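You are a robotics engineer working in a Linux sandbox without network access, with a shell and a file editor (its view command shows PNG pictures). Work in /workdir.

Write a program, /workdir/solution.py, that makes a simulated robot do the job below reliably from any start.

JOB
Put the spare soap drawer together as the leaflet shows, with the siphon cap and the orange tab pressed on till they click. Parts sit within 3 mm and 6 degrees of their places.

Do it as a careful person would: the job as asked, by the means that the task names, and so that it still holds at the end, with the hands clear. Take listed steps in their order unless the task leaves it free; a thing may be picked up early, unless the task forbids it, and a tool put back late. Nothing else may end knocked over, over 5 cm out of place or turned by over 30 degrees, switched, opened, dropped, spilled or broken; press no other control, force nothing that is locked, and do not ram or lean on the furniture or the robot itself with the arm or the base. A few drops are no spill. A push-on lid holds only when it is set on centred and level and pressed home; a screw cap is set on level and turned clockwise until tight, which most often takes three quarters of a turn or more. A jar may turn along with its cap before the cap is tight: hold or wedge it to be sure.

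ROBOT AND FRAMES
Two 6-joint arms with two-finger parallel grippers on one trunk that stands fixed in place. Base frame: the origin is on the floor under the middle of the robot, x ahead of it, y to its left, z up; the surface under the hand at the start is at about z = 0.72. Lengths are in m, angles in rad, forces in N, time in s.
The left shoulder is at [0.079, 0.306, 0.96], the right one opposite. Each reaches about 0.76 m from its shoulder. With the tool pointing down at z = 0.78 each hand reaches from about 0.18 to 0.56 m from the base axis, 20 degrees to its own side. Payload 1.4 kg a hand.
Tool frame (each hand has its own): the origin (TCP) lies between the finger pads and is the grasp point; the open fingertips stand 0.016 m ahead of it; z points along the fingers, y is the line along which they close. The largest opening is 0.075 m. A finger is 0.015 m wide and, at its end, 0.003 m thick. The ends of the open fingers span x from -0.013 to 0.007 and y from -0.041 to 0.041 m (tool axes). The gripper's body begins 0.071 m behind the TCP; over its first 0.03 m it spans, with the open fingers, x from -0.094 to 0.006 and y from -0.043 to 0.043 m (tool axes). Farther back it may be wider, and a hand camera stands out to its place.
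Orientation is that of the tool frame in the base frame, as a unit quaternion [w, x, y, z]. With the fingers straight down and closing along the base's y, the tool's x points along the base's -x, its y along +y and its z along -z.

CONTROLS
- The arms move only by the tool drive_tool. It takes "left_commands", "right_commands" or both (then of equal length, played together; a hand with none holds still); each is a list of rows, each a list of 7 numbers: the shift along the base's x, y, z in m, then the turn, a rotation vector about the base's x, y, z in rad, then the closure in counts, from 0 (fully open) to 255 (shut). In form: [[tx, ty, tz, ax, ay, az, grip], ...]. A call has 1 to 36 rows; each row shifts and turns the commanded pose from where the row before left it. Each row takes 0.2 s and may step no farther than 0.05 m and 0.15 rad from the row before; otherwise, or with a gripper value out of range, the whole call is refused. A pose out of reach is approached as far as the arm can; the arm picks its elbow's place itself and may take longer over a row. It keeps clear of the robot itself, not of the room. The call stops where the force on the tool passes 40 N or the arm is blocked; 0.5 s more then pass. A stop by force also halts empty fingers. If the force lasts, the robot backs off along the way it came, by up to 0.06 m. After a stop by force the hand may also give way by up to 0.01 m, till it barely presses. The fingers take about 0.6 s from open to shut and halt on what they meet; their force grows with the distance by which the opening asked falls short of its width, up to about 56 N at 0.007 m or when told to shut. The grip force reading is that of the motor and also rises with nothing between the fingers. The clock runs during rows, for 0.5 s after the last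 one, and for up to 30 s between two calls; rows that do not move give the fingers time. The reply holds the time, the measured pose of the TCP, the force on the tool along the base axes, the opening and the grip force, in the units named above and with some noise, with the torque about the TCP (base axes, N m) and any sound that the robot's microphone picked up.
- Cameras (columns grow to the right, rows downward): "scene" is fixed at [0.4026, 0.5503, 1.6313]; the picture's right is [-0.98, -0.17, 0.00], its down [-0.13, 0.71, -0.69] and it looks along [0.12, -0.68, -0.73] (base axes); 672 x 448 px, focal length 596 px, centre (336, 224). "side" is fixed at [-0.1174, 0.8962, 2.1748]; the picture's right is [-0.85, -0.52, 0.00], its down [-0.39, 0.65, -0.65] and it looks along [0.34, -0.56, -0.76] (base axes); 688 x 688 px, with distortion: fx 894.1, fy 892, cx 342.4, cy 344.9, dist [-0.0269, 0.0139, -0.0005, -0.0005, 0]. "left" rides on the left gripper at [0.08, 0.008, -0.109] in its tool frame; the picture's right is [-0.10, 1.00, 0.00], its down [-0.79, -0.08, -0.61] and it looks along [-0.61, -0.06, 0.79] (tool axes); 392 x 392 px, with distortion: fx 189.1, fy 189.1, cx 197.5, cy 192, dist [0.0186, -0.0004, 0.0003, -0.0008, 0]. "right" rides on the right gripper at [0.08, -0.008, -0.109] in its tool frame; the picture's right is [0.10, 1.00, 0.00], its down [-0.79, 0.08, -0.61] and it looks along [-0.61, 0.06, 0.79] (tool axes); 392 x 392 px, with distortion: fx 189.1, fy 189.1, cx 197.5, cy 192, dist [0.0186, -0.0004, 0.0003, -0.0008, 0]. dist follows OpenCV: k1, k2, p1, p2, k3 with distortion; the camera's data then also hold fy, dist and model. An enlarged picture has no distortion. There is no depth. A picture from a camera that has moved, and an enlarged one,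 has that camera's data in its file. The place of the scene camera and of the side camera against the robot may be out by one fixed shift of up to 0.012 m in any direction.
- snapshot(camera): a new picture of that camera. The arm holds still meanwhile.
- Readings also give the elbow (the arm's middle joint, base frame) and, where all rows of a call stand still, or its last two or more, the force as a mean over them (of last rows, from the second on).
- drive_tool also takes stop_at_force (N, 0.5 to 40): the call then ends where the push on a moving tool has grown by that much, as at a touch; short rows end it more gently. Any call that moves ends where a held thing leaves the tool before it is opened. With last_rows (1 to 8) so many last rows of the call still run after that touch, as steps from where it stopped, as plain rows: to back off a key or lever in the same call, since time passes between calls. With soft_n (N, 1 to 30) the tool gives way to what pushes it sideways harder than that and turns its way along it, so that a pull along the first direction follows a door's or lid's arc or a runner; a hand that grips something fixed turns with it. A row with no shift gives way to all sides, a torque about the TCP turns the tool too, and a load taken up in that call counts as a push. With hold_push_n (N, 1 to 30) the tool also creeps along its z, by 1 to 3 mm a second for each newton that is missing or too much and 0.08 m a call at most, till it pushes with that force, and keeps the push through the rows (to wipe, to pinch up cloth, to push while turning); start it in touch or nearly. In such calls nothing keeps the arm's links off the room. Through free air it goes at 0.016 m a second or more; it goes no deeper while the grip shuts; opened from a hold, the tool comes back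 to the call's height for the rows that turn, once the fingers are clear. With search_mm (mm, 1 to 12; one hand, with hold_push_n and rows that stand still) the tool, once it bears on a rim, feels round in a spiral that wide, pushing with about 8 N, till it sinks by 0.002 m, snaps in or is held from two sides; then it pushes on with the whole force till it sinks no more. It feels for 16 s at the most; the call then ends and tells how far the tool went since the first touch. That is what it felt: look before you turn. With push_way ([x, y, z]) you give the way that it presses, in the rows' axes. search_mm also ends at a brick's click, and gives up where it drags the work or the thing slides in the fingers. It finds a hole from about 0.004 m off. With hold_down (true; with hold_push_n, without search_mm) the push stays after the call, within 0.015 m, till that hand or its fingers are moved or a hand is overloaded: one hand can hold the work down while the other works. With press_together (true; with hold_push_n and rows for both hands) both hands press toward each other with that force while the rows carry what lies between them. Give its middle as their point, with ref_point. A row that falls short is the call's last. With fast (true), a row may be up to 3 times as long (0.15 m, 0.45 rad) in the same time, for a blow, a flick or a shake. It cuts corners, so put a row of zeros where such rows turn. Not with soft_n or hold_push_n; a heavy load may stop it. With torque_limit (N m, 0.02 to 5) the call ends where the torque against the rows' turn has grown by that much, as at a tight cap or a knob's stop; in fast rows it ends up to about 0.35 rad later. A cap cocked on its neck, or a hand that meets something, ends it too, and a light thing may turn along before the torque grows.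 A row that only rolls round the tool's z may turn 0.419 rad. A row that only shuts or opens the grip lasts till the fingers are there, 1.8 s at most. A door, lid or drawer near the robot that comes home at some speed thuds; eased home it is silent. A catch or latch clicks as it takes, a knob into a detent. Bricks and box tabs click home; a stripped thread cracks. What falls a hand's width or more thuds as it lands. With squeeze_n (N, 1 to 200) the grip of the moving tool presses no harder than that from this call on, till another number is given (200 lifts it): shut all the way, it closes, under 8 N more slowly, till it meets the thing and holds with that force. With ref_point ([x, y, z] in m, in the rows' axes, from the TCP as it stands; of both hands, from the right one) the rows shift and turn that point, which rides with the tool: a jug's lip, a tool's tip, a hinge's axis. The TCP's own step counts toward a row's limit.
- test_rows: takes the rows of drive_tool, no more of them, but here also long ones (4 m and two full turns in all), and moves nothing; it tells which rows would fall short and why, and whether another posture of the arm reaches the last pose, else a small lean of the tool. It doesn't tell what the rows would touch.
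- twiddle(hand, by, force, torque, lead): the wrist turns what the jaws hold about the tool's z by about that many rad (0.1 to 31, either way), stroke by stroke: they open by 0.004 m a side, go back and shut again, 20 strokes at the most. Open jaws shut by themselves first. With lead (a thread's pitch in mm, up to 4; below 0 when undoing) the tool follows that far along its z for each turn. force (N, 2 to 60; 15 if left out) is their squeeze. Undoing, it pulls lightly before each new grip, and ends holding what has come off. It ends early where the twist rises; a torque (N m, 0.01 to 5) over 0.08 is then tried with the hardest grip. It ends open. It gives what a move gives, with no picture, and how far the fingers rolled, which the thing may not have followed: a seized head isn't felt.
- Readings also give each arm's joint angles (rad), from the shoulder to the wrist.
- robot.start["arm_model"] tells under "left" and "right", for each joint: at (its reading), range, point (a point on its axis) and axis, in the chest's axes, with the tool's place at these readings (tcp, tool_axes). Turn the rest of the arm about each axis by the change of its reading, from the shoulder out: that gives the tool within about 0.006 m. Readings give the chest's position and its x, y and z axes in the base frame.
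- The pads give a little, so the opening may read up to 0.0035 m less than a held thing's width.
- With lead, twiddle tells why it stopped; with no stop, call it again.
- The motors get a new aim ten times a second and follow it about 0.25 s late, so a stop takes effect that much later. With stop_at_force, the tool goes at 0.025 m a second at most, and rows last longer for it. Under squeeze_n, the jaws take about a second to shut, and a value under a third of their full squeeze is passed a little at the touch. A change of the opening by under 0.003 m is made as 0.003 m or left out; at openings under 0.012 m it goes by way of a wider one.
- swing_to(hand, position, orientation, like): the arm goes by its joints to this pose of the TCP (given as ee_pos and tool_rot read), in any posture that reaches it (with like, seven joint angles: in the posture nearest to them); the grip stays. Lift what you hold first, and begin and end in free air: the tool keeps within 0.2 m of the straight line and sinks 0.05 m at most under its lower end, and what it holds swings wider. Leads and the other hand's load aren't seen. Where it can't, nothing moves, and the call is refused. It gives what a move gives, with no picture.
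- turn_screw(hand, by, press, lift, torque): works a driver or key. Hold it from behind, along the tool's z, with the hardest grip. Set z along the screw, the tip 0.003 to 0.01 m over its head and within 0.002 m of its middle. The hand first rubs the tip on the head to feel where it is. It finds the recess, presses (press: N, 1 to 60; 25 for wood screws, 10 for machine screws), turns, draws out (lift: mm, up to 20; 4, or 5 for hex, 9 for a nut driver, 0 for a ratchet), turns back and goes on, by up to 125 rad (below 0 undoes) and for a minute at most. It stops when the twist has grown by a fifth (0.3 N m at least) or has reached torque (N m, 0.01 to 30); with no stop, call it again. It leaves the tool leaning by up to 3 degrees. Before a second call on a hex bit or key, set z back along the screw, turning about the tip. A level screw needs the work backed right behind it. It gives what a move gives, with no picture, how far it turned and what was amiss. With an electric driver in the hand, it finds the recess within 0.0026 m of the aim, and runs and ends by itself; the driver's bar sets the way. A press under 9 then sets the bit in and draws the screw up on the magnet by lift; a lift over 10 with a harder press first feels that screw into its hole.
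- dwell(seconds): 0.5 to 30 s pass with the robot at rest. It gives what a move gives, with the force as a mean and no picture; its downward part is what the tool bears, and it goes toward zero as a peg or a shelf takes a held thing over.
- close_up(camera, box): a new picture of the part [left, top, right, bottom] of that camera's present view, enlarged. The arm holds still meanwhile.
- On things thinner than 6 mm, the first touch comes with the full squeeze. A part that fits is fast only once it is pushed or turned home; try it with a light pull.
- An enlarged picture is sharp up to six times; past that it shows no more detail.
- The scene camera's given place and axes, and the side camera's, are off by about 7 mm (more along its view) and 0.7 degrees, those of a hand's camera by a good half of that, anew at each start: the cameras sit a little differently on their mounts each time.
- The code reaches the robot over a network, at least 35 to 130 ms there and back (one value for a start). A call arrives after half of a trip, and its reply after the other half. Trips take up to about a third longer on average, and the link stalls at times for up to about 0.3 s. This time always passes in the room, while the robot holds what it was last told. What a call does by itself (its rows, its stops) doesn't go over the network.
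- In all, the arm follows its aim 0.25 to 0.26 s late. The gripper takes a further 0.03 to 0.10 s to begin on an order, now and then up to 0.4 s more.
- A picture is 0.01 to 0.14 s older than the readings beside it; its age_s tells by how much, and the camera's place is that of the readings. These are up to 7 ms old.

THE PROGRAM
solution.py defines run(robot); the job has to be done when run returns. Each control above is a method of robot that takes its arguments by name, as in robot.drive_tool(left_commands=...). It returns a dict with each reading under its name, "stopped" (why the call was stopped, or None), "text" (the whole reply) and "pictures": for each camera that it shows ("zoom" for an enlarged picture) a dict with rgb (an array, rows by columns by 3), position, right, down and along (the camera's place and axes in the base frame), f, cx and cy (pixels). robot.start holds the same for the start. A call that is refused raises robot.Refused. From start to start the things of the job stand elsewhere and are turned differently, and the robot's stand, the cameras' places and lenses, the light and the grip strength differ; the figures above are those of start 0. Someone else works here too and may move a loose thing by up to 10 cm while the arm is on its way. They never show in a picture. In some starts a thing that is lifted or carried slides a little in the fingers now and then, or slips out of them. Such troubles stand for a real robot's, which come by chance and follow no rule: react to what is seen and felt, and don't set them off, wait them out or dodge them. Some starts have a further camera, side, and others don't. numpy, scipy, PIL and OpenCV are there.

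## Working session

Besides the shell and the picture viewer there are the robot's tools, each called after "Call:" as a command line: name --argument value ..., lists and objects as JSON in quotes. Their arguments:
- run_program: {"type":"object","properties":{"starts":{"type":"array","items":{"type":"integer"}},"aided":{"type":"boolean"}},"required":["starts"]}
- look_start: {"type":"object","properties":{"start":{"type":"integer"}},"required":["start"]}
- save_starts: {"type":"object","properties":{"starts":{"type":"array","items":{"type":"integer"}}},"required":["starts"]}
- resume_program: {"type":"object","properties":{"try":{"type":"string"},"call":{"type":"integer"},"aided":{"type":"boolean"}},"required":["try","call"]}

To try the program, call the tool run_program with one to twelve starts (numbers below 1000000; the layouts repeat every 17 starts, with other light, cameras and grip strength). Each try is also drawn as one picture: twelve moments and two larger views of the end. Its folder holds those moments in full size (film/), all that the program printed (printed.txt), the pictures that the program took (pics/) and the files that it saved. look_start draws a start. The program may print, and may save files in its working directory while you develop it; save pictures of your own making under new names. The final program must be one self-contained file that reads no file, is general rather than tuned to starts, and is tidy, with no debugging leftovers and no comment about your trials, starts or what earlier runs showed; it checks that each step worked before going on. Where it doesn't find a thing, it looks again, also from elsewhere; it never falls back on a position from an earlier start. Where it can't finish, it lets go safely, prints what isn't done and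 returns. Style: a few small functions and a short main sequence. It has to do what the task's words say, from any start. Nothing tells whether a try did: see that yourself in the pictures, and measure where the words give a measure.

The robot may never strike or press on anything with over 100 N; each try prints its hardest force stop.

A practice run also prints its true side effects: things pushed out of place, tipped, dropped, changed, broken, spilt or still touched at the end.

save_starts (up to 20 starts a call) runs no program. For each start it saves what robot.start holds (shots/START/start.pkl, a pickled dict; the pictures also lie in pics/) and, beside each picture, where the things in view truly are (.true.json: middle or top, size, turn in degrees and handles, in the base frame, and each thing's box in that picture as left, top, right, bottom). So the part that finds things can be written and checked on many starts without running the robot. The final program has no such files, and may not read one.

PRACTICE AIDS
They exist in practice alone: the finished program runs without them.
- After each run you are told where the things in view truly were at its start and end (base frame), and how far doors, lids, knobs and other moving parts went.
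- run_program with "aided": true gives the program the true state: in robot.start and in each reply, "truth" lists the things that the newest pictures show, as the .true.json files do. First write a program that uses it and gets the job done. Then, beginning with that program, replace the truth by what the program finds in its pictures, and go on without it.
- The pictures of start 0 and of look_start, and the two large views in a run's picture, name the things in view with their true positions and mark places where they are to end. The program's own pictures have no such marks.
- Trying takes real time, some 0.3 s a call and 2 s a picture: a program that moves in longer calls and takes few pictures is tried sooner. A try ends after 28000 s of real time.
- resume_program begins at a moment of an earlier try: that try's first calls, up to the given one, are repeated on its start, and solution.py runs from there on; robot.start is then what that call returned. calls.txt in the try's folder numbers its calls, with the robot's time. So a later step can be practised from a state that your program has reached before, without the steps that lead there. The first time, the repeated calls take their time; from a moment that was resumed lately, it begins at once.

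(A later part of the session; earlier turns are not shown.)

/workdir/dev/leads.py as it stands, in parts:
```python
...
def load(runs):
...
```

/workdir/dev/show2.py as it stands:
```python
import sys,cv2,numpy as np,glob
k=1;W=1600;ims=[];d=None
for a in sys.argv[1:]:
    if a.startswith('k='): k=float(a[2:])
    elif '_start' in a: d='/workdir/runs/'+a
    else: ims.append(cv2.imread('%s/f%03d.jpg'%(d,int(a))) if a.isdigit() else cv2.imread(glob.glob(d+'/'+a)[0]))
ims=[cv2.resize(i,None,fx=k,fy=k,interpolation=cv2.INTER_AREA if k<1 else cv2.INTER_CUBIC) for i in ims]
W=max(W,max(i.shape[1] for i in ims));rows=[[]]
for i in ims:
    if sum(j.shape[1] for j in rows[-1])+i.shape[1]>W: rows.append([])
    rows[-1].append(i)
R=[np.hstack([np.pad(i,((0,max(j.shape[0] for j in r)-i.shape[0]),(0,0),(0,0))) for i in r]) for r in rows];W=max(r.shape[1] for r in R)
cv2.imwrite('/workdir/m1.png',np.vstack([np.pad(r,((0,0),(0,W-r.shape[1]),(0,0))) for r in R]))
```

```bash
cd /workdir && cat src/4_parts.py && cat dev/debug.py && cat dev/lg.sh dev/sum.sh dev/quiet.py && cat dev/lib.py
```

```text
# ---------------------------------------------------------------- the parts

TOOL_DOWN = frame((0, 0, 0), -Y, -X, -Z)
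PADS = shift(z=9.0)
PAD = np.array([(x, 0, z) for x in (-4.5, -1.5, 1.5, 4.5) for z in np.arange(-7.5, 14, 3)])
Grasps = namedtuple("Grasps", "poses widths costs")


def grasps_on(axis, *bounds):
    """Tool poses that close along an axis on the box x0, x1, y0, y1, z0, z1; small pad areas cost more."""
    low, high = np.reshape(bounds, (3, 2)).T
    spots = [[(a + b) / 2] if closing else np.linspace(a, b, min(7, int((b - a) / 2) + 1))
             for a, b, closing in zip(low, high, axis)]
    x, y, z, tilt, flip = (g.ravel() for g in np.meshgrid(*spots, np.arange(0, 360, 3) * DEG, (0, np.pi)))
    level = frame((0, 0, 0), np.roll(axis, 2), axis, np.roll(axis, 1))
    poses = shift(x, y, z) @ level @ turn(Y, tilt) @ turn(Z, flip) @ inv(PADS)
    pad = moved(poses, PAD)
    area = ((pad > low) & (pad < high)).all(2).sum(1)
    return Grasps(poses[area >= 4], np.full((area >= 4).sum(), (high - low) @ axis), 12 / area[area >= 4])


def some(grasps, chosen):
    return Grasps(*(field[chosen] for field in grasps))


def lying(shape, axis, degrees):
    """The shape tipped about a level axis, lying at the origin."""
    tipped = turn(axis, degrees * DEG)
    return shift(*-moved(tipped, shape.middle)[:2], -moved(tipped, shape.corners)[:, 2].min()) @ tipped


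@dataclass(eq=False)
class Part:
    name: str
    shape: Shape
    place: np.ndarray               # its pose on the base, which is the drawer body unless given
    rise: float                     # it starts to enter this far above its place
    fall: float                     # and may slide this much of the way by itself
    grips: list                     # arguments for grasps_on
    rests: list                     # arguments for lying, the usual way first
    rescue_grips: tuple = ()        # further grips for when it has tipped over
    turns: int = 2                  # how many headings are alike
    weight: float = 0.5
    apron: float = 0.0              # how far it hangs down beside the body before it enters
    base: object = None
    clicks: bool = False

    def __post_init__(self):
        self.symmetries = turn(Z, np.arange(self.turns) * 2 * np.pi / self.turns)
        self.rests = np.array([lying(self.shape, *rest) for rest in self.rests])
        self.levers = np.r_[1, 1, 1, 20, 20, 0.4 * np.ptp(self.shape.corners[:, :2], axis=0).max()]

    def tipped(self, pose):
        return bool(pose[2, :3] @ self.rests[0][2, :3] < 0.9)

    def turned_round(self, pose):
        """The pose that looks most like this one: a round part end for end, any other back to front."""
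        return pose @ shift(*self.shape.middle) @ turn(Y if self.turns > 2 else Z, np.pi) @ shift(*-self.shape.middle)


FIXTURES = Shape([block(24, 70, 0, 19, x=-220, y=-170), block(120, 8, 0, 9, x=-290, y=-68),
                  block(120, 8, 0, 9, x=-290, y=-92), rod(3, 0, 12, 180, -170)], "orange")
BODY = Part("drawer body", Shape(body_solids()), np.eye(4), rise=0, fall=0, turns=1,
            grips=[(X, x, x + 3, -68, -35, 34, 49) for x in (-80, -21.75, 77)], rests=[(X, 0)], weight=1.0)
GATE = Part("gate", Shape(gate_solids(), "blue"), shift(-49.5, 20, 3.8), rise=46, fall=27,
            grips=[(X, -13, 13, -5, 5, 48, 60), (Y, -12, 12, -6, 6, 48, 60)], rests=[(X, 0), (X, 84)])
SIEVE = Part("sieve", Shape(sieve_solids()), shift(56, 66.5, 3.8), rise=46, fall=39,
             grips=[(X, -12, 12, -5, 5, 51, 62), (Y, -11, 11, -6, 6, 51, 62), (X, -20.4, 20.4, -24, 24, 30, 43)],
             rests=[(X, 0), (X, 90), (Y, 90), (X, 135)],
             rescue_grips=[(X, -20.4, 20.4, -22, 22, 5, 42), (Y, -18, 18, -24.9, 24.9, 5, 42)])
CUP = Part("cup", Shape(cup_solids(), "teal"), shift(6.5, -29.5, 3.8), rise=46, fall=27, turns=1,
           grips=[(X, -24.4, 24.4, -42, 42, 42, 56)],
           rests=[(X, 0), (Y, 90), (Y, -90), (X, 90), (X, -90), (X, 180)],
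           rescue_grips=[(X, -24.4, 24.4, -42, 42, 4, 54), (Z, -24, 24, -45, 45, 0, 56)])
CAP = Part("cap", Shape(cap_solids(), "blue"), shift(0, 16, 8.7), rise=27, fall=18, turns=24,
           grips=[(X, -8, 8, -3, 3, 21, 39), (Z, -5, 5, -4, 5, 0, 41)], rests=[(X, 90), (X, 0)],
           base=CUP, clicks=True)
GRID = Part("grid", Shape(grid_solids(), "blue"), shift(0, 0, 50.6), rise=5.4, fall=0,
            grips=[(X, -6, 6, -15, 15, 9, 21), (Y, -5, 5, -16, 16, 9, 21)], rests=[(X, 0), (Y, 180), (Y, 146)],
            base=CUP)
TAB = Part("tab", Shape(tab_solids(), "orange"), shift(6.5, 62, 50), rise=8, fall=3,
           grips=[(X, -14, 14, -18, 18, 1, 13), (Y, -13, 13, -19, 19, 1, 13)],
           rests=[(X, 0), (X, 180), (X, 90), (Y, 90)], clicks=True)
PANEL = Part("panel", Shape(panel_solids()), shift(0, -95.6, 1.5), rise=21.5, fall=6, turns=1,
             grips=[(Y, -60, 60, -14, 0, 54, 66)], rests=[(X, 0), (X, 90), (X, -67)],
             rescue_grips=[(Z, -45, 45, 2, 19.6, 48.5, 53.7)], weight=1.5, apron=27)
PARTS = [GATE, SIEVE, CUP, CAP, GRID, TAB, PANEL]
import pickle as _pk, time as _tm, sys as _sys, traceback as _tb
np.set_printoptions(precision=2,suppress=True,linewidth=190)
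_N=[0];_G={};_T={}
def _gam(i): return (255*(i/255.)**.7).astype(np.uint8)
def _draw(v,sh,T,text,im=None):
    im=_gam(v.picture['rgb']).copy() if im is None else im;v=View(v.picture,v.pose,v.screens)
    for u in v.project(moved(T,seen_edges(v,sh,T)[0]))-.5: cv2.circle(im,(int(u[0]*16),int(u[1]*16)),10,(255,0,0),-1,cv2.LINE_AA,4)
    cv2.putText(im,text,(4,14),0,.45,(255,255,0),1);return im
def _name(sh): return next((p.name for p in PARTS if p.shape is sh),'body' if sh is BODY.shape else 'fingers')
def _g(a,b): return np.round(gap(a,b)*np.repeat([1,1/DEG],3),1)
def _log(*a): print('[%d]'%_G.get('calls',0),*a)
def _wrapfit(fname):
    f=globals()[fname]
    def w(shape,pose,views,*a,**k):
        top=not _G.get('in');_G['in']=True
        try: r=f(shape,pose,views,*a,**k)
        finally:
            if top: _G['in']=False
        if top:
            _N[0]+=1;p0=pose[0] if fname=='search' else pose;who=_sys._getframe(1).f_code.co_name;who=_sys._getframe(2).f_code.co_name if who[0]=='<' else who
            _log('#%d'%_N[0],who,fname,_name(shape),'%.2f'%r.score,r.count,_g(p0,r.pose))
            ims=[_draw(v,shape,r.pose,'%d %s %s %.2f'%(_N[0],who,_name(shape),r.score)) for v in views]
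            if ims:
                h=max(i.shape[0] for i in ims);cv2.imwrite('f%03d.jpg'%_N[0],np.hstack([np.pad(i,((0,h-i.shape[0]),(0,0),(0,0))) for i in ims])[...,::-1],[1,90])
        return r
    globals()[fname]=w
_wrapfit('fit');_wrapfit('search');_wrapfit('refine')
def _trace(owner,name,show=None):
    f=getattr(owner,name) if owner else globals()[name]
    def w(*a,**k):
        try: r=f(*a,**k)
        except Trouble as e: _log(name,'TROUBLE',e);raise
        _log(name,show(r,*a) if show else '');return r
    setattr(owner,name,w) if owner else globals().__setitem__(name,w)
class _Robot:
    def __init__(s,r): 
        s.r=r;s.start=r.start;s.Refused=r.Refused
        for t in r.start.get('truth') or []: _G.setdefault('truth',{})[t['name'].split()[-1]]=t
    def __getattr__(s,n):
        def call(**k):
            if _tm.time()-_G['t0']>_G.get('cap',5000): raise RuntimeError('time cap')
            _G['calls']=_G.get('calls',0)+1;t=_tm.time();r=getattr(s.r,n)(**k);_T.setdefault(n[:5]+k.get('camera','')[:2],[]).append(_tm.time()-t)
            for t in r.get('truth') or []: _G.setdefault('truth',{})[t['name'].split()[-1]]=t
            if n=='drive_tool':
                odd=[l for l in r['text'].split('\n') if not l.startswith(('clock','left_','right_','chest','left joints','right joints','stops so far'))]
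                if odd: _log('TEXT',str(odd).replace('hand out of reach, approached as far as the arm can','OOR'))
            return r
        return call
def _vs(cell,part,pose):
    t=_G.get('truth',{}).get(part.name.split()[-1]);b=_G.get('truth',{}).get('body')
    mid=moved(pose,part.shape.middle);yaw=np.arctan2(*(pose[1::-1,2] if part is CAP else pose[1::-1,0]))/DEG
    if not t or not b: return mid,round(yaw,1)
    B=shift(*1000*np.array(b['centre'][:2]),729)@turn(Z,b['yaw']*DEG)
    return mid,'err',mid-moved(inv(B),1000*np.array(t['centre'])),round((yaw-t['yaw']+b['yaw']+90)%360-90,1)
_learn=Arm.learn
def _l(s,tool):
    before=s.tool();_learn(s,tool);_log('learn',s.name,_g(before,tool))
Arm.learn=_l
_run=run
def run(robot):
    t=_G['t0']=_tm.time()
    import builtins;P=builtins.print;f=open('log.txt','w')
    def p(*a):
        P(*a,file=f);f.flush()
        if not str(a[0]).startswith('[') and not _G.get('quiet'): P(*a)
    globals()['print']=p
    try: _run(_Robot(robot))
    except Exception: print('time cap' if 'time cap' in _tb.format_exc() else _tb.format_exc()[-900:])
    finally:
        print('real %.0f s, cpu %.0f, %d calls, %d MB'%(_tm.time()-t,_tm.process_time(),_G.get('calls',0),__import__('resource').getrusage(0).ru_maxrss/1000));_pk.dump(_F,open('follow.pkl','wb'));_pk.dump(_S,open('states.pkl','wb'))
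def _top(name,show=None):
    f=globals()[name]
    def w(*a,**k):
        _log('>>',name,*[x.name for x in a if isinstance(x,(Part,Arm))])
        r=f(*a,**k)
        if show: _log('<<',name,*show(r,*a))
        return r
    globals()[name]=w
def _tilt(T): return round(float(np.arccos(np.clip(-T[2,2],-1,1))/DEG))
_top('plan_step',lambda r,c,p:(r.arm.name,'tilt',_tilt(c.poses[p]@r.grasp),'w',r.width,'cost %.1f'%r.cost,None if r.spot is None else r.spot[:3,3],'q',r.arm.solve(c.poses[p]@r.grasp)))
_top('find',lambda r,c,p:(p.name,*_vs(c,p,c.poses[p])))
for _n in('take','drag','set_down','seat','press','check_heading','let_go'): _top(_n)
_top('check_seat',lambda r,c,a,p,*_:(p.name,'MISFIT',np.round(misfit(c,p)*np.repeat([1,1/DEG],3),1)))
def _save(items,who,score):
    _N[0]+=1;ims=[]
    for v,things in items:
        im=None
        for sh,T in things: im=_draw(v,sh,T,'%d %s %.2f'%(_N[0],who,score),im)
        ims.append(im)
    h=max(i.shape[0] for i in ims);cv2.imwrite('f%03d.jpg'%_N[0],np.hstack([np.pad(i,((0,h-i.shape[0]),(0,0),(0,0))) for i in ims])[...,::-1],[1,90]);return _N[0]
_ad=adjust
def adjust(sightings,centre,*a):
    r=_ad(sightings,centre,*a)
    if not _G.get('in'): _G.setdefault('adj',[]).append((r,sightings,centre))
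    return r
def _best(who,pick=None):
    A=_G.pop('adj',None)
    if not A or not A[0][1]: return ('hidden',)
    r,S,C=max(A,key=pick or (lambda a:evidence(a[0])));V={}
    for s in S: V.setdefault(id(s.view),(s.view,[]))[1].append((s.shape,(r.pose if s.sign>0 else inv(r.pose))@s.pose))
    return 'f%d'%_save(V.values(),who,r.score),'/'.join('%.2f'%a[0].score for a in A[:3]),'%.2f'%r.score,r.count,_g(np.eye(4),inv(C)@r.pose@C)
_fl=fit_load
def fit_load(arm,views):
    _G['adj']=[];p=arm.part;before=arm.tool()@arm.held
    r=_fl(arm,views);now=arm.tool()@arm.held
    _log('HELD' if len(views)==1 else 'HELD+',*_best('held',lambda a:-norm(a[0].pose@before-now) if r else a[0].score),'open %.1f'%arm.opening,'' if r else 'REJECTED')
    if _sys._getframe(1).f_code.co_name=='enter':
        tw=gap(shift(z=p.rise)@_G['cell'].goal(p)@p.symmetries,now)*np.repeat([1,1/DEG],3);_log('LOAD',p.name,'vs entry',np.round(tw[norm(tw[:,3:],axis=1).argmin()],1))
    return r
_ml=measure_load
def measure_load(cell,arm):
    _G['held0']=arm.held;return _ml(cell,arm)
_lo=locate
def locate(cell,arm,cu):
    _G['adj']=[];_dump('loc',cell,arm=arm.name,held0=_G.get('held0'))
    try: return _lo(cell,arm,cu)
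    finally: _log('LOC',*_best('loc'))
def _state(cell):
    nm=lambda p:p and p.name
    return dict(cameras=dict(cell.cameras),origin=cell.origin,poses={p.name:T for p,T in cell.poses.items()},done={p.name:T for p,T in cell.done.items()},known=[p.name for p in cell.known_heading],
        arms=[dict({k:v for k,v in vars(a).items() if k!='robot'},part=nm(a.part),sightings=list(a.sightings)) for a in cell.arms])
_S=[]
def _dump(kind,cell,**k): _S.append(dict(k,kind=kind,call=_G.get('calls',0),state=_state(cell)))
_adv=advance
def advance(cell,part):
    _dump('adv',cell,part=part.name);_log('ADV',part.name,'t=%d'%(_tm.time()-_G['t0']));return _adv(cell,part)
_ins=install
def install(cell,part):
    if part.name in _G.get('only',part.name) and part not in cell.done: _ins(cell,part)
_ci=Cell.__init__
def _c(s,r): _G['cell']=s;_ci(s,r)
Cell.__init__=_c
def _arm(name,show):
    f=getattr(Arm,name)
    def w(s,*a,**k):
        n=_G.get('calls',0);T=s.tool();r=f(s,*a,**k);_log(' ',name,'calls',_G.get('calls',0)-n,*show(s,T,*a,**k));return r
    setattr(Arm,name,w)
_arm('glide',lambda s,T,pose,*a,**k:('by',_g(T,pose)[:3],'miss',_g(pose,s.tool())))
_arm('line_up',lambda s,T,t,sl,h,tol:('miss %.2f'%s.drop_miss(t,sl),'h %.1f'%(s.tool()[2,3]-s.tool(t)[2,3]),'q',s.joints))
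_arm('sink_to',lambda s,T,h,tol:('by %.1f short %.1f'%(h-T[2,3],s.tool()[2,3]-h),))
_arm('bear',lambda s,T,f,*a,**k:(f,'moved',_g(T,s.tool())))
_arm('grip',lambda s,T,o,*a:(o,'->%.1f'%s.opening))

_F=[];_fo=Arm.follow
def _f(s,*st,free=True):
    path=np.vstack([s.joints,*st]);rec=dict(arm=s.name,path=path,free=free,band=s.friction(path[-1])[1],sag=s.friction(path[-1])[0],aim=s.aim,part=s.part and s.part.name,who=_sys._getframe(1).f_code.co_name,call=_G.get('calls',0))
    _fo(s,*st,free=free);_F.append(dict(rec,q=s.joints))
Arm.follow=_f
_pl=Arm.play
def _p(s,*a,**k):
    part=s.part
    try: _pl(s,*a,**k)
    except Trouble:
        if part and not s.part: _log('SLIP',part.name,(s.tool()@s.held)[:3,3])
        raise
Arm.play=_p
_cu=Arm.has_crept
def _cu2(s,pic):
    q=s.joints;d=s.mount_as_reported(pic)-s.reported_mount;r=_cu(s,pic)
    if r: _log('CATCHUP',d,(s.joints-q)/DEG)
    return r
Arm.has_crept=_cu2
#!/bin/bash
# usage: lg.sh run [level] ; level 0 = outline, 1 = + LOAD/line_up, 2 = everything but fits
f=/workdir/runs/$1/log.txt
case ${2:-0} in
0) grep -v -E "#[0-9]+ |learn|^\[[0-9]+\]   |LOAD|HELD|LOC|>> (find|plan_step|check_seat|let_go)" $f;;
1) grep -v -E "#[0-9]+ |learn|  glide|  grip|  sink_to|>> (find|plan_step|check_seat)" $f;;
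2) grep -v -E "#[0-9]+ |learn" $f;;
3) cat $f;;
esac | awk -v a=${3:-0} -v b=${4:-99999} '{if(match($0,/^\[[0-9]+\]/)) n=substr($0,2,RLENGTH-2)+0; if(n>=a&&n<=b) print}' | sed -e 's/  */ /g' | cut -c1-190
#!/bin/bash
# one line per start: steps with call numbers
cd /workdir/runs
for d in $1_start*; do echo "== $d snaps $(grep -c 'heard: snap' $d/log.txt) thuds $(grep -c 'heard: thud' $d/log.txt) side $(ls $d/pics | grep -c 000_side.png)"
awk '/ADV/{if($3!=p){printf "| %s%s ",$3,$1;p=$3}} />> (set_down|drag|press|seat)/{printf "%s ",$3} /SLIP/{printf "SLIP%s ",$1} /CATCHUP/{printf "CU "} /^Trying/{printf "T "} />> find/&&seen{printf "find-%s ",$4} />> take/{seen=1} END{print ""}' $d/log.txt
grep -v '^\[' $d/log.txt | cut -c1-170 | uniq -c | sed 's/^ *//' | tail -${2:-8}; done
_G['quiet']=True
import glob,pickle,json,time,sys,os
for _f in sorted(glob.glob('/workdir/src/*.py')): exec(compile(open(_f).read(),_f,'exec'))
np.set_printoptions(precision=2,suppress=True,linewidth=190)
def montage(ims,name='/workdir/m1.png',n=3,k=1):
    h=max(i.shape[0] for i in ims);w=max(i.shape[1] for i in ims);m=(len(ims)+n-1)//n
    M=np.zeros((h*m,w*n,3),np.uint8)
    for j,i in enumerate(ims): M[j//n*h:j//n*h+i.shape[0],j%n*w:j%n*w+i.shape[1]]=i
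    cv2.imwrite(name,cv2.resize(M[...,::-1],None,fx=k,fy=k,interpolation=cv2.INTER_AREA if k<1 else cv2.INTER_CUBIC))
def gam(i,g=.7): return (255*(i/255.)**g).astype(np.uint8)
def draw(v,items,k=1,col=(255,0,0),text=None):
    im=cv2.resize(gam(v.picture['rgb']),None,fx=k,fy=k,interpolation=cv2.INTER_CUBIC)
    for sh,T in items:
        for u in v.project(moved(T,seen_edges(v,sh,T)[0]))*k-.5: cv2.circle(im,(int(u[0]*16),int(u[1]*16)),12,col,-1,cv2.LINE_AA,4)
    if text: cv2.putText(im,text,(4,16),0,.5,(255,255,0),1)
    return im
def truth(s):
    d={}
    for f in glob.glob(f'/workdir/shots/{s}/pics/*.true.json'):
        for t in json.load(open(f))['things']: d[t['name'].split()[-1]]=t
    g=d['gate'];B=shift(*g['centre'][:2]*np.array([1e3,1e3]),729)@turn(Z,g['yaw']*DEG)@shift(170,-220.5)@turn(Z,-90*DEG)
    if 'body' in d: B[:2,3]=np.array(d['body']['centre'][:2])*1e3
    out={}
    for k,t in d.items():
        if k in('gate','sieve','cup','cap','grid','tab','panel'):
            T=shift(t['centre'][0]*1e3,t['centre'][1]*1e3,729)@turn(Z,t['yaw']*DEG)
            if k=='panel': T=T@shift(0,-3)
            if k=='cap': T=T@shift(0,0,t['centre'][2]*1e3-729)@turn(Y,90*DEG)@shift(0,0,-20.5)
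            out[k]=inv(B)@T
    return B,out,d
def start(s): return pickle.load(open(f'/workdir/shots/{s}/start.pkl','rb'))
def pic(path):
    d=json.load(open(path+'.json'));d['rgb']=cv2.imread(path+'.png')[...,::-1].copy();return d
def runpic(run,call):
    cs=[int(l.split()[0]) for l in open(f'/workdir/runs/{run}/calls.txt') if l.split()[-1] in('snapshot','close_up')]
    fs=sorted([f[:-4] for f in glob.glob(f'/workdir/runs/{run}/pics/*.png') if '/000_' not in f],key=lambda f:int(f.split('/')[-1].split('_')[0]))
    return pic(fs[cs.index(call)])
def runview(run,call):
    p=runpic(run,call);B=truth(int(run.split('start')[1])%17)[0];return View(p,inv(B)@reported_pose(p))
def bodyview(run,call):
    v=runview(run,call);s=search(BODY.shape,along_sight(v,BODY.shape,np.eye(4),range(-30,31,10),range(-6,7,2)),[v],50,FREE,level=False,tries=5)
    return View(v.picture,inv(s.pose)@v.pose,[(BODY.shape,np.eye(4))])
def fitdims(make,p,groups,n=3):
    """groups: list of [views, pose]; Gauss-Newton on the score of dims by coordinate search"""
    def cost(p):
        sh=Shape(make(*p));c=[]
        for g in groups:
            T=fit(sh,g[1],g[0],.6,FREE).pose
            for v in g[0]:
                m=match(Sighting(v,sh,T,[1]),T,np.zeros((1,6)),.5)
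                if m: r,_,t=m(np.zeros((1,6)));c.append(t/(1+6*r*r))
        return -np.concatenate(c).mean()
    p=np.array(p,float);c=cost(p)
    for st in (1,.5,.25)[:n]:
        for i in range(len(p)):
            for d in (st,-st):
                for _ in range(6):
                    q=p.copy();q[i]+=d;k=cost(q)
                    if k<c-1e-4: p,c=q,k
                    else: break
        print(st,p,round(c,3))
    return p
class _Replay:
    def __init__(s,run):
        s.start=dict(start(int(run.split('start')[1])%17));s.start['pictures']={f.split('_')[-1][:-4]:pic(f[:-4]) for f in glob.glob(f'/workdir/runs/{run}/pics/000_*.png')}
def restore(run,call,kind=None):
    """Cell in the last dumped state at or before the call"""
    S=[s for s in pickle.load(open(f'/workdir/runs/{run}/states.pkl','rb')) if s['call']<=call and kind in(None,s['kind'])][-1];st=S['state']
    c=Cell(_Replay(run));P={p.name:p for p in [*PARTS,BODY]}
    c.cameras=st['cameras'];c.origin=st['origin'];c.poses={P[k]:v for k,v in st['poses'].items()};c.done={P[k]:v for k,v in st['done'].items()};c.known_heading={P[k] for k in st['known']}
    for a,d in zip(c.arms,st['arms']): vars(a).update(d);a.part=P.get(d['part'])
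    return c
def camof(run,call):
    p=runpic(run,call);R=_Replay(run).start['pictures']
    for k in('scene','side'):
        if k in R and np.allclose(R[k]['position'],p['position'],atol=1e-3): return k
def cview(c,run,call): return c.view(camof(run,call),runpic(run,call))
def g_(a,b): return np.round(gap(a,b)*np.repeat([1,1/DEG],3),1)
```

```bash
cd /workdir && python3 dev/show2.py 042_start405 39 48 k=0.8; dev/lg.sh 042_start405 2 60 100 | cut -c1-220 | head -60
```

```text
[61] << find tab [ 229.93 -242.21 16.49] err [-1.26 -3.75 11.49] 178.3
[61] >> find panel
[66] << find panel [-368.04 -159.78 34.47] err [-1.44 2.18 0.47] -0.5
[66] >> find sieve
[69] << find sieve [ -99.63 -205.07 31.05] err [-0.72 0.33 0.05] 179.2
[69] >> plan_step gate
[69] << plan_step right tilt 54 w 26.0 cost 2.5 None q [0.57 0.96 1.4 0.05 0.68 0.73]
[69] >> take
[73] >> find tab
[84] << find tab [ 230.21 -241.88 5.35] err [-0.98 -3.43 0.35] 179.7
Trying again: something was moved meanwhile.
[84] ADV gate t=453
[86] >> plan_step gate
[86] << plan_step right tilt 54 w 26.0 cost 2.5 None q [0.57 0.96 1.4 0.05 0.68 0.73]
[86] >> take
[91] grip calls 1 42.0 ->42.0
[93] glide calls 1 by [-1.1 -0.7 -8. ] miss [ 0. -1.2 1. -0.2 -0.2 0.1]
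[95] glide calls 1 by [ -1.3 -0. -24.3] miss [ 0.5 -0.3 1.7 -0.3 -0.2 -0.1]
[96] glide calls 1 by [-0.5 0.3 -8.7] miss [ 1.2 -1.5 -0.8 -0.3 -0.2 -0.1]
[96] sink_to calls 0 by 0.8 short -0.8
[98] grip calls 1 0 ->25.1
[99] glide calls 1 by [ 0. 0. 25.] miss [ 0.2 0.3 -0.1 0.1 0. 0. ]
[100] HELD f66 0.44/0.48/0.49 0.62 132 [ 0.2 -0.5 -1.2 -0.2 -2.4 0.2] open 25.1 
[100] >> seat right
```

View /workdir/m1.png

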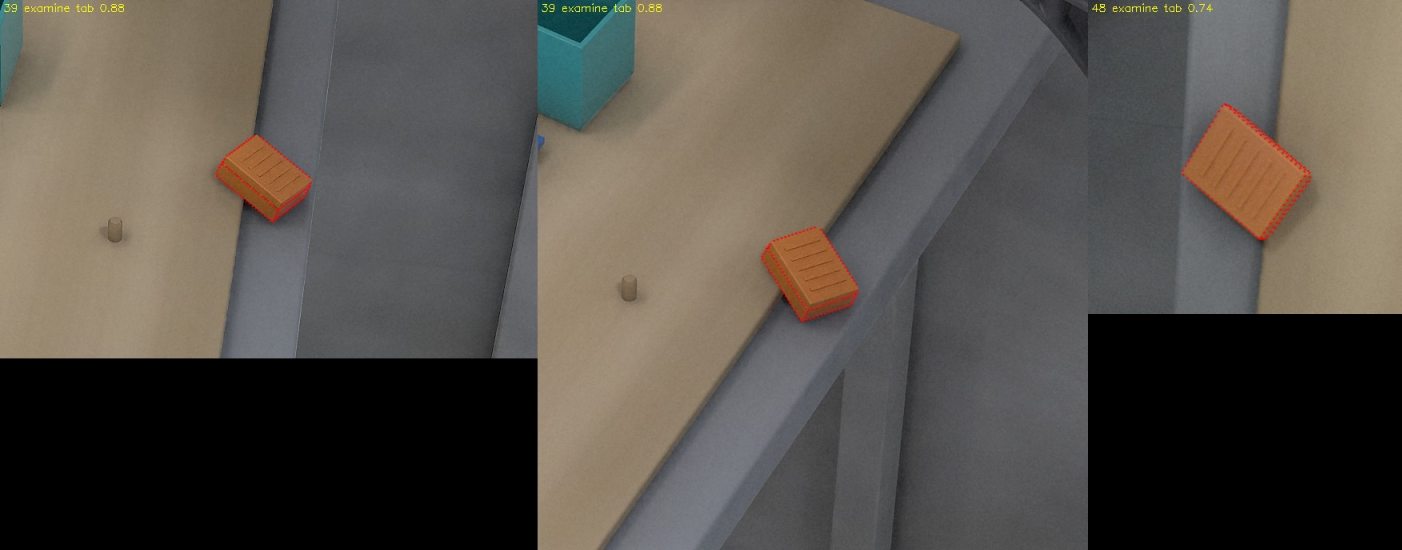

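```bash
cd /workdir && dev/lg.sh 042_start405 3 45 85 | cut -c1-160; python3 - <<'P'
import json,glob
for s in (405%17,):
    for f in glob.glob(f'/workdir/shots/{s}/pics/*scene*.true.json'):
        for t in json.load(open(f))['things']: print(t['name'],t['centre'],t.get('size'),t.get('yaw'))
P
```

```text
[46] #19 examine search gate 0.82 221 [-3.2 -1. 0.1 -0.2 0.5 14.4]
[46] << find gate [-220.31 -170.03 30.62] err [-0.76 1.7 0.62] -0.2
[46] >> find cap
[50] #20 examine search cap 0.94 196 [ 0.3 -5.1 0. -0. -0. 17. ]
[50] #21 examine search cap 0.95 122 [-5.2 5.5 -0.1 -0.1 0.2 16.9]
[50] << find cap [166.51 -13.65 8.02] err [ 0.16 -0.22 0.02] -88.3
[50] >> find cup
[54] #22 examine search cup 0.85 801 [ 0.3 -0. -0.2 0. -0. 4.9]
[54] #23 examine search cup 0.86 801 [ 0.3 -0. -0.2 0. -0. 4.9]
[54] << find cup [293.36 -56.13 27.78] err [-0.23 -0.47 -0.22] 0.0
[54] >> find tab
[58] #24 examine search tab 0.54 224 [ 3.2 1.4 -3.6 0.5 -1.5 15.6]
[58] #25 examine search tab 0.87 224 [ 2.9 3. 0.6 0.6 -7.7 21.8]
[61] #26 examine search tab 0.71 124 [1. 1.1 9.5 1. 0.1 8.6]
[61] #27 examine search tab 0.75 107 [ 0.7 2.3 1.8 1.7 -1. 9. ]
[61] << find tab [ 229.93 -242.21 16.49] err [-1.26 -3.75 11.49] 178.3
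[61] >> find panel
[66] #28 examine search panel 0.83 660 [-0.3 -0.5 0.5 -0.1 0.1 3.4]
[66] #29 examine search panel 0.43 1001 [-10.2 -0.9 -3.9 -0.8 0.5 3.1]
[66] #30 examine search panel 0.29 669 [-1.5 1.1 0.1 0.2 -1.5 4.8]
[66] #31 examine search panel 0.28 837 [-13.1 10.6 0.7 1.4 -5.5 5.9]
[66] #32 examine search panel 0.28 837 [-13.1 10.6 0.7 1.4 -5.5 5.9]
[66] << find panel [-368.04 -159.78 34.47] err [-1.44 2.18 0.47] -0.5
[66] >> find sieve
[69] #33 examine search sieve 0.88 294 [ 0.6 0.5 -0.4 -0.1 -0.2 7.3]
[69] << find sieve [ -99.63 -205.07 31.05] err [-0.72 0.33 0.05] 179.2
[69] >> plan_step gate
[69] << plan_step right tilt 54 w 26.0 cost 2.5 None q [0.57 0.96 1.4 0.05 0.68 0.73]
[69] >> take
[72] #34 has_left fit body 0.79 1489 [-0.1 0. 0.1 0.1 0.2 0. ]
[72] #35 has_left fit tab 0.22 112 [ 0. -0.3 -0.1 -0. -0. 0.1]
[73] #36 examine search tab 0.53 112 [-10.5 -2.5 -0.3 -0.5 -0.6 7.9]
[73] #37 has_left fit panel 0.87 660 [ 0.2 0. -0.4 0.1 -0.4 -0. ]
[73] >> find tab
[78] #38 examine search tab 0.55 224 [ 3. 1.2 -3.3 0.4 -1.2 16. ]
[78] #39 examine search tab 0.88 224 [ 2.9 3. 0.6 0.4 -7.5 21.8]
[81] #40 examine search tab 0.65 124 [0.9 1.3 5.3 0.7 0.4 9. ]
[81] #41 examine search tab 0.69 108 [ 0.8 2.6 2.5 2.1 -2.7 8.7]
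[82] #42 examine search tab 0.36 124 [-8.4 2.2 -0.4 -0.1 -0.1 22.8]
[82] #43 examine search tab 0.39 112 [-8.2 -8.8 0.1 0.1 -5.9 12.3]
[83] #44 examine search tab 0.52 98 [10.3 1. 5.7 -1.3 0. 6.4]
[83] #45 examine search tab 0.48 98 [10.1 -0.4 0.3 -0.6 0. 6.6]
[84] #46 examine search tab 0.67 66 [ 1. 1.1 4.4 0.1 0. -19.1]
[84] #47 examine search tab 0.67 66 [ 1. 1.1 4.4 0.1 0. -19.1]
[84] #48 examine search tab 0.74 139 [ 0.6 2.5 1.8 2.5 4.2 -18.3]
[84] #49 examine search tab 0.74 139 [ 0.6 2.5 1.8 2.5 4.2 -18.3]
[84] << find tab [ 230.21 -241.88 5.35] err [-0.98 -3.43 0.35] 179.7
Trying again: something was moved meanwhile.
[84] ADV gate t=453
liquid gate [0.497, 0.073, 0.759] [0.054, 0.012, 0.061] -4.0
powder sieve [0.455, -0.045, 0.76] [0.041, 0.05, 0.063] 117.0
softener cup [0.577, -0.447, 0.757] [0.049, 0.09, 0.056] -98.0
softener grid [0.594, -0.378, 0.74] [0.049, 0.09, 0.022] 86.0
drawer front panel [0.517, 0.219, 0.763] [0.18, 0.034, 0.068] -165.0
siphon cap [0.628, -0.323, 0.737] [0.016, 0.016, 0.041] 24.0
release tab [0.399, -0.372, 0.734] [0.028, 0.038, 0.014] -124.0
```

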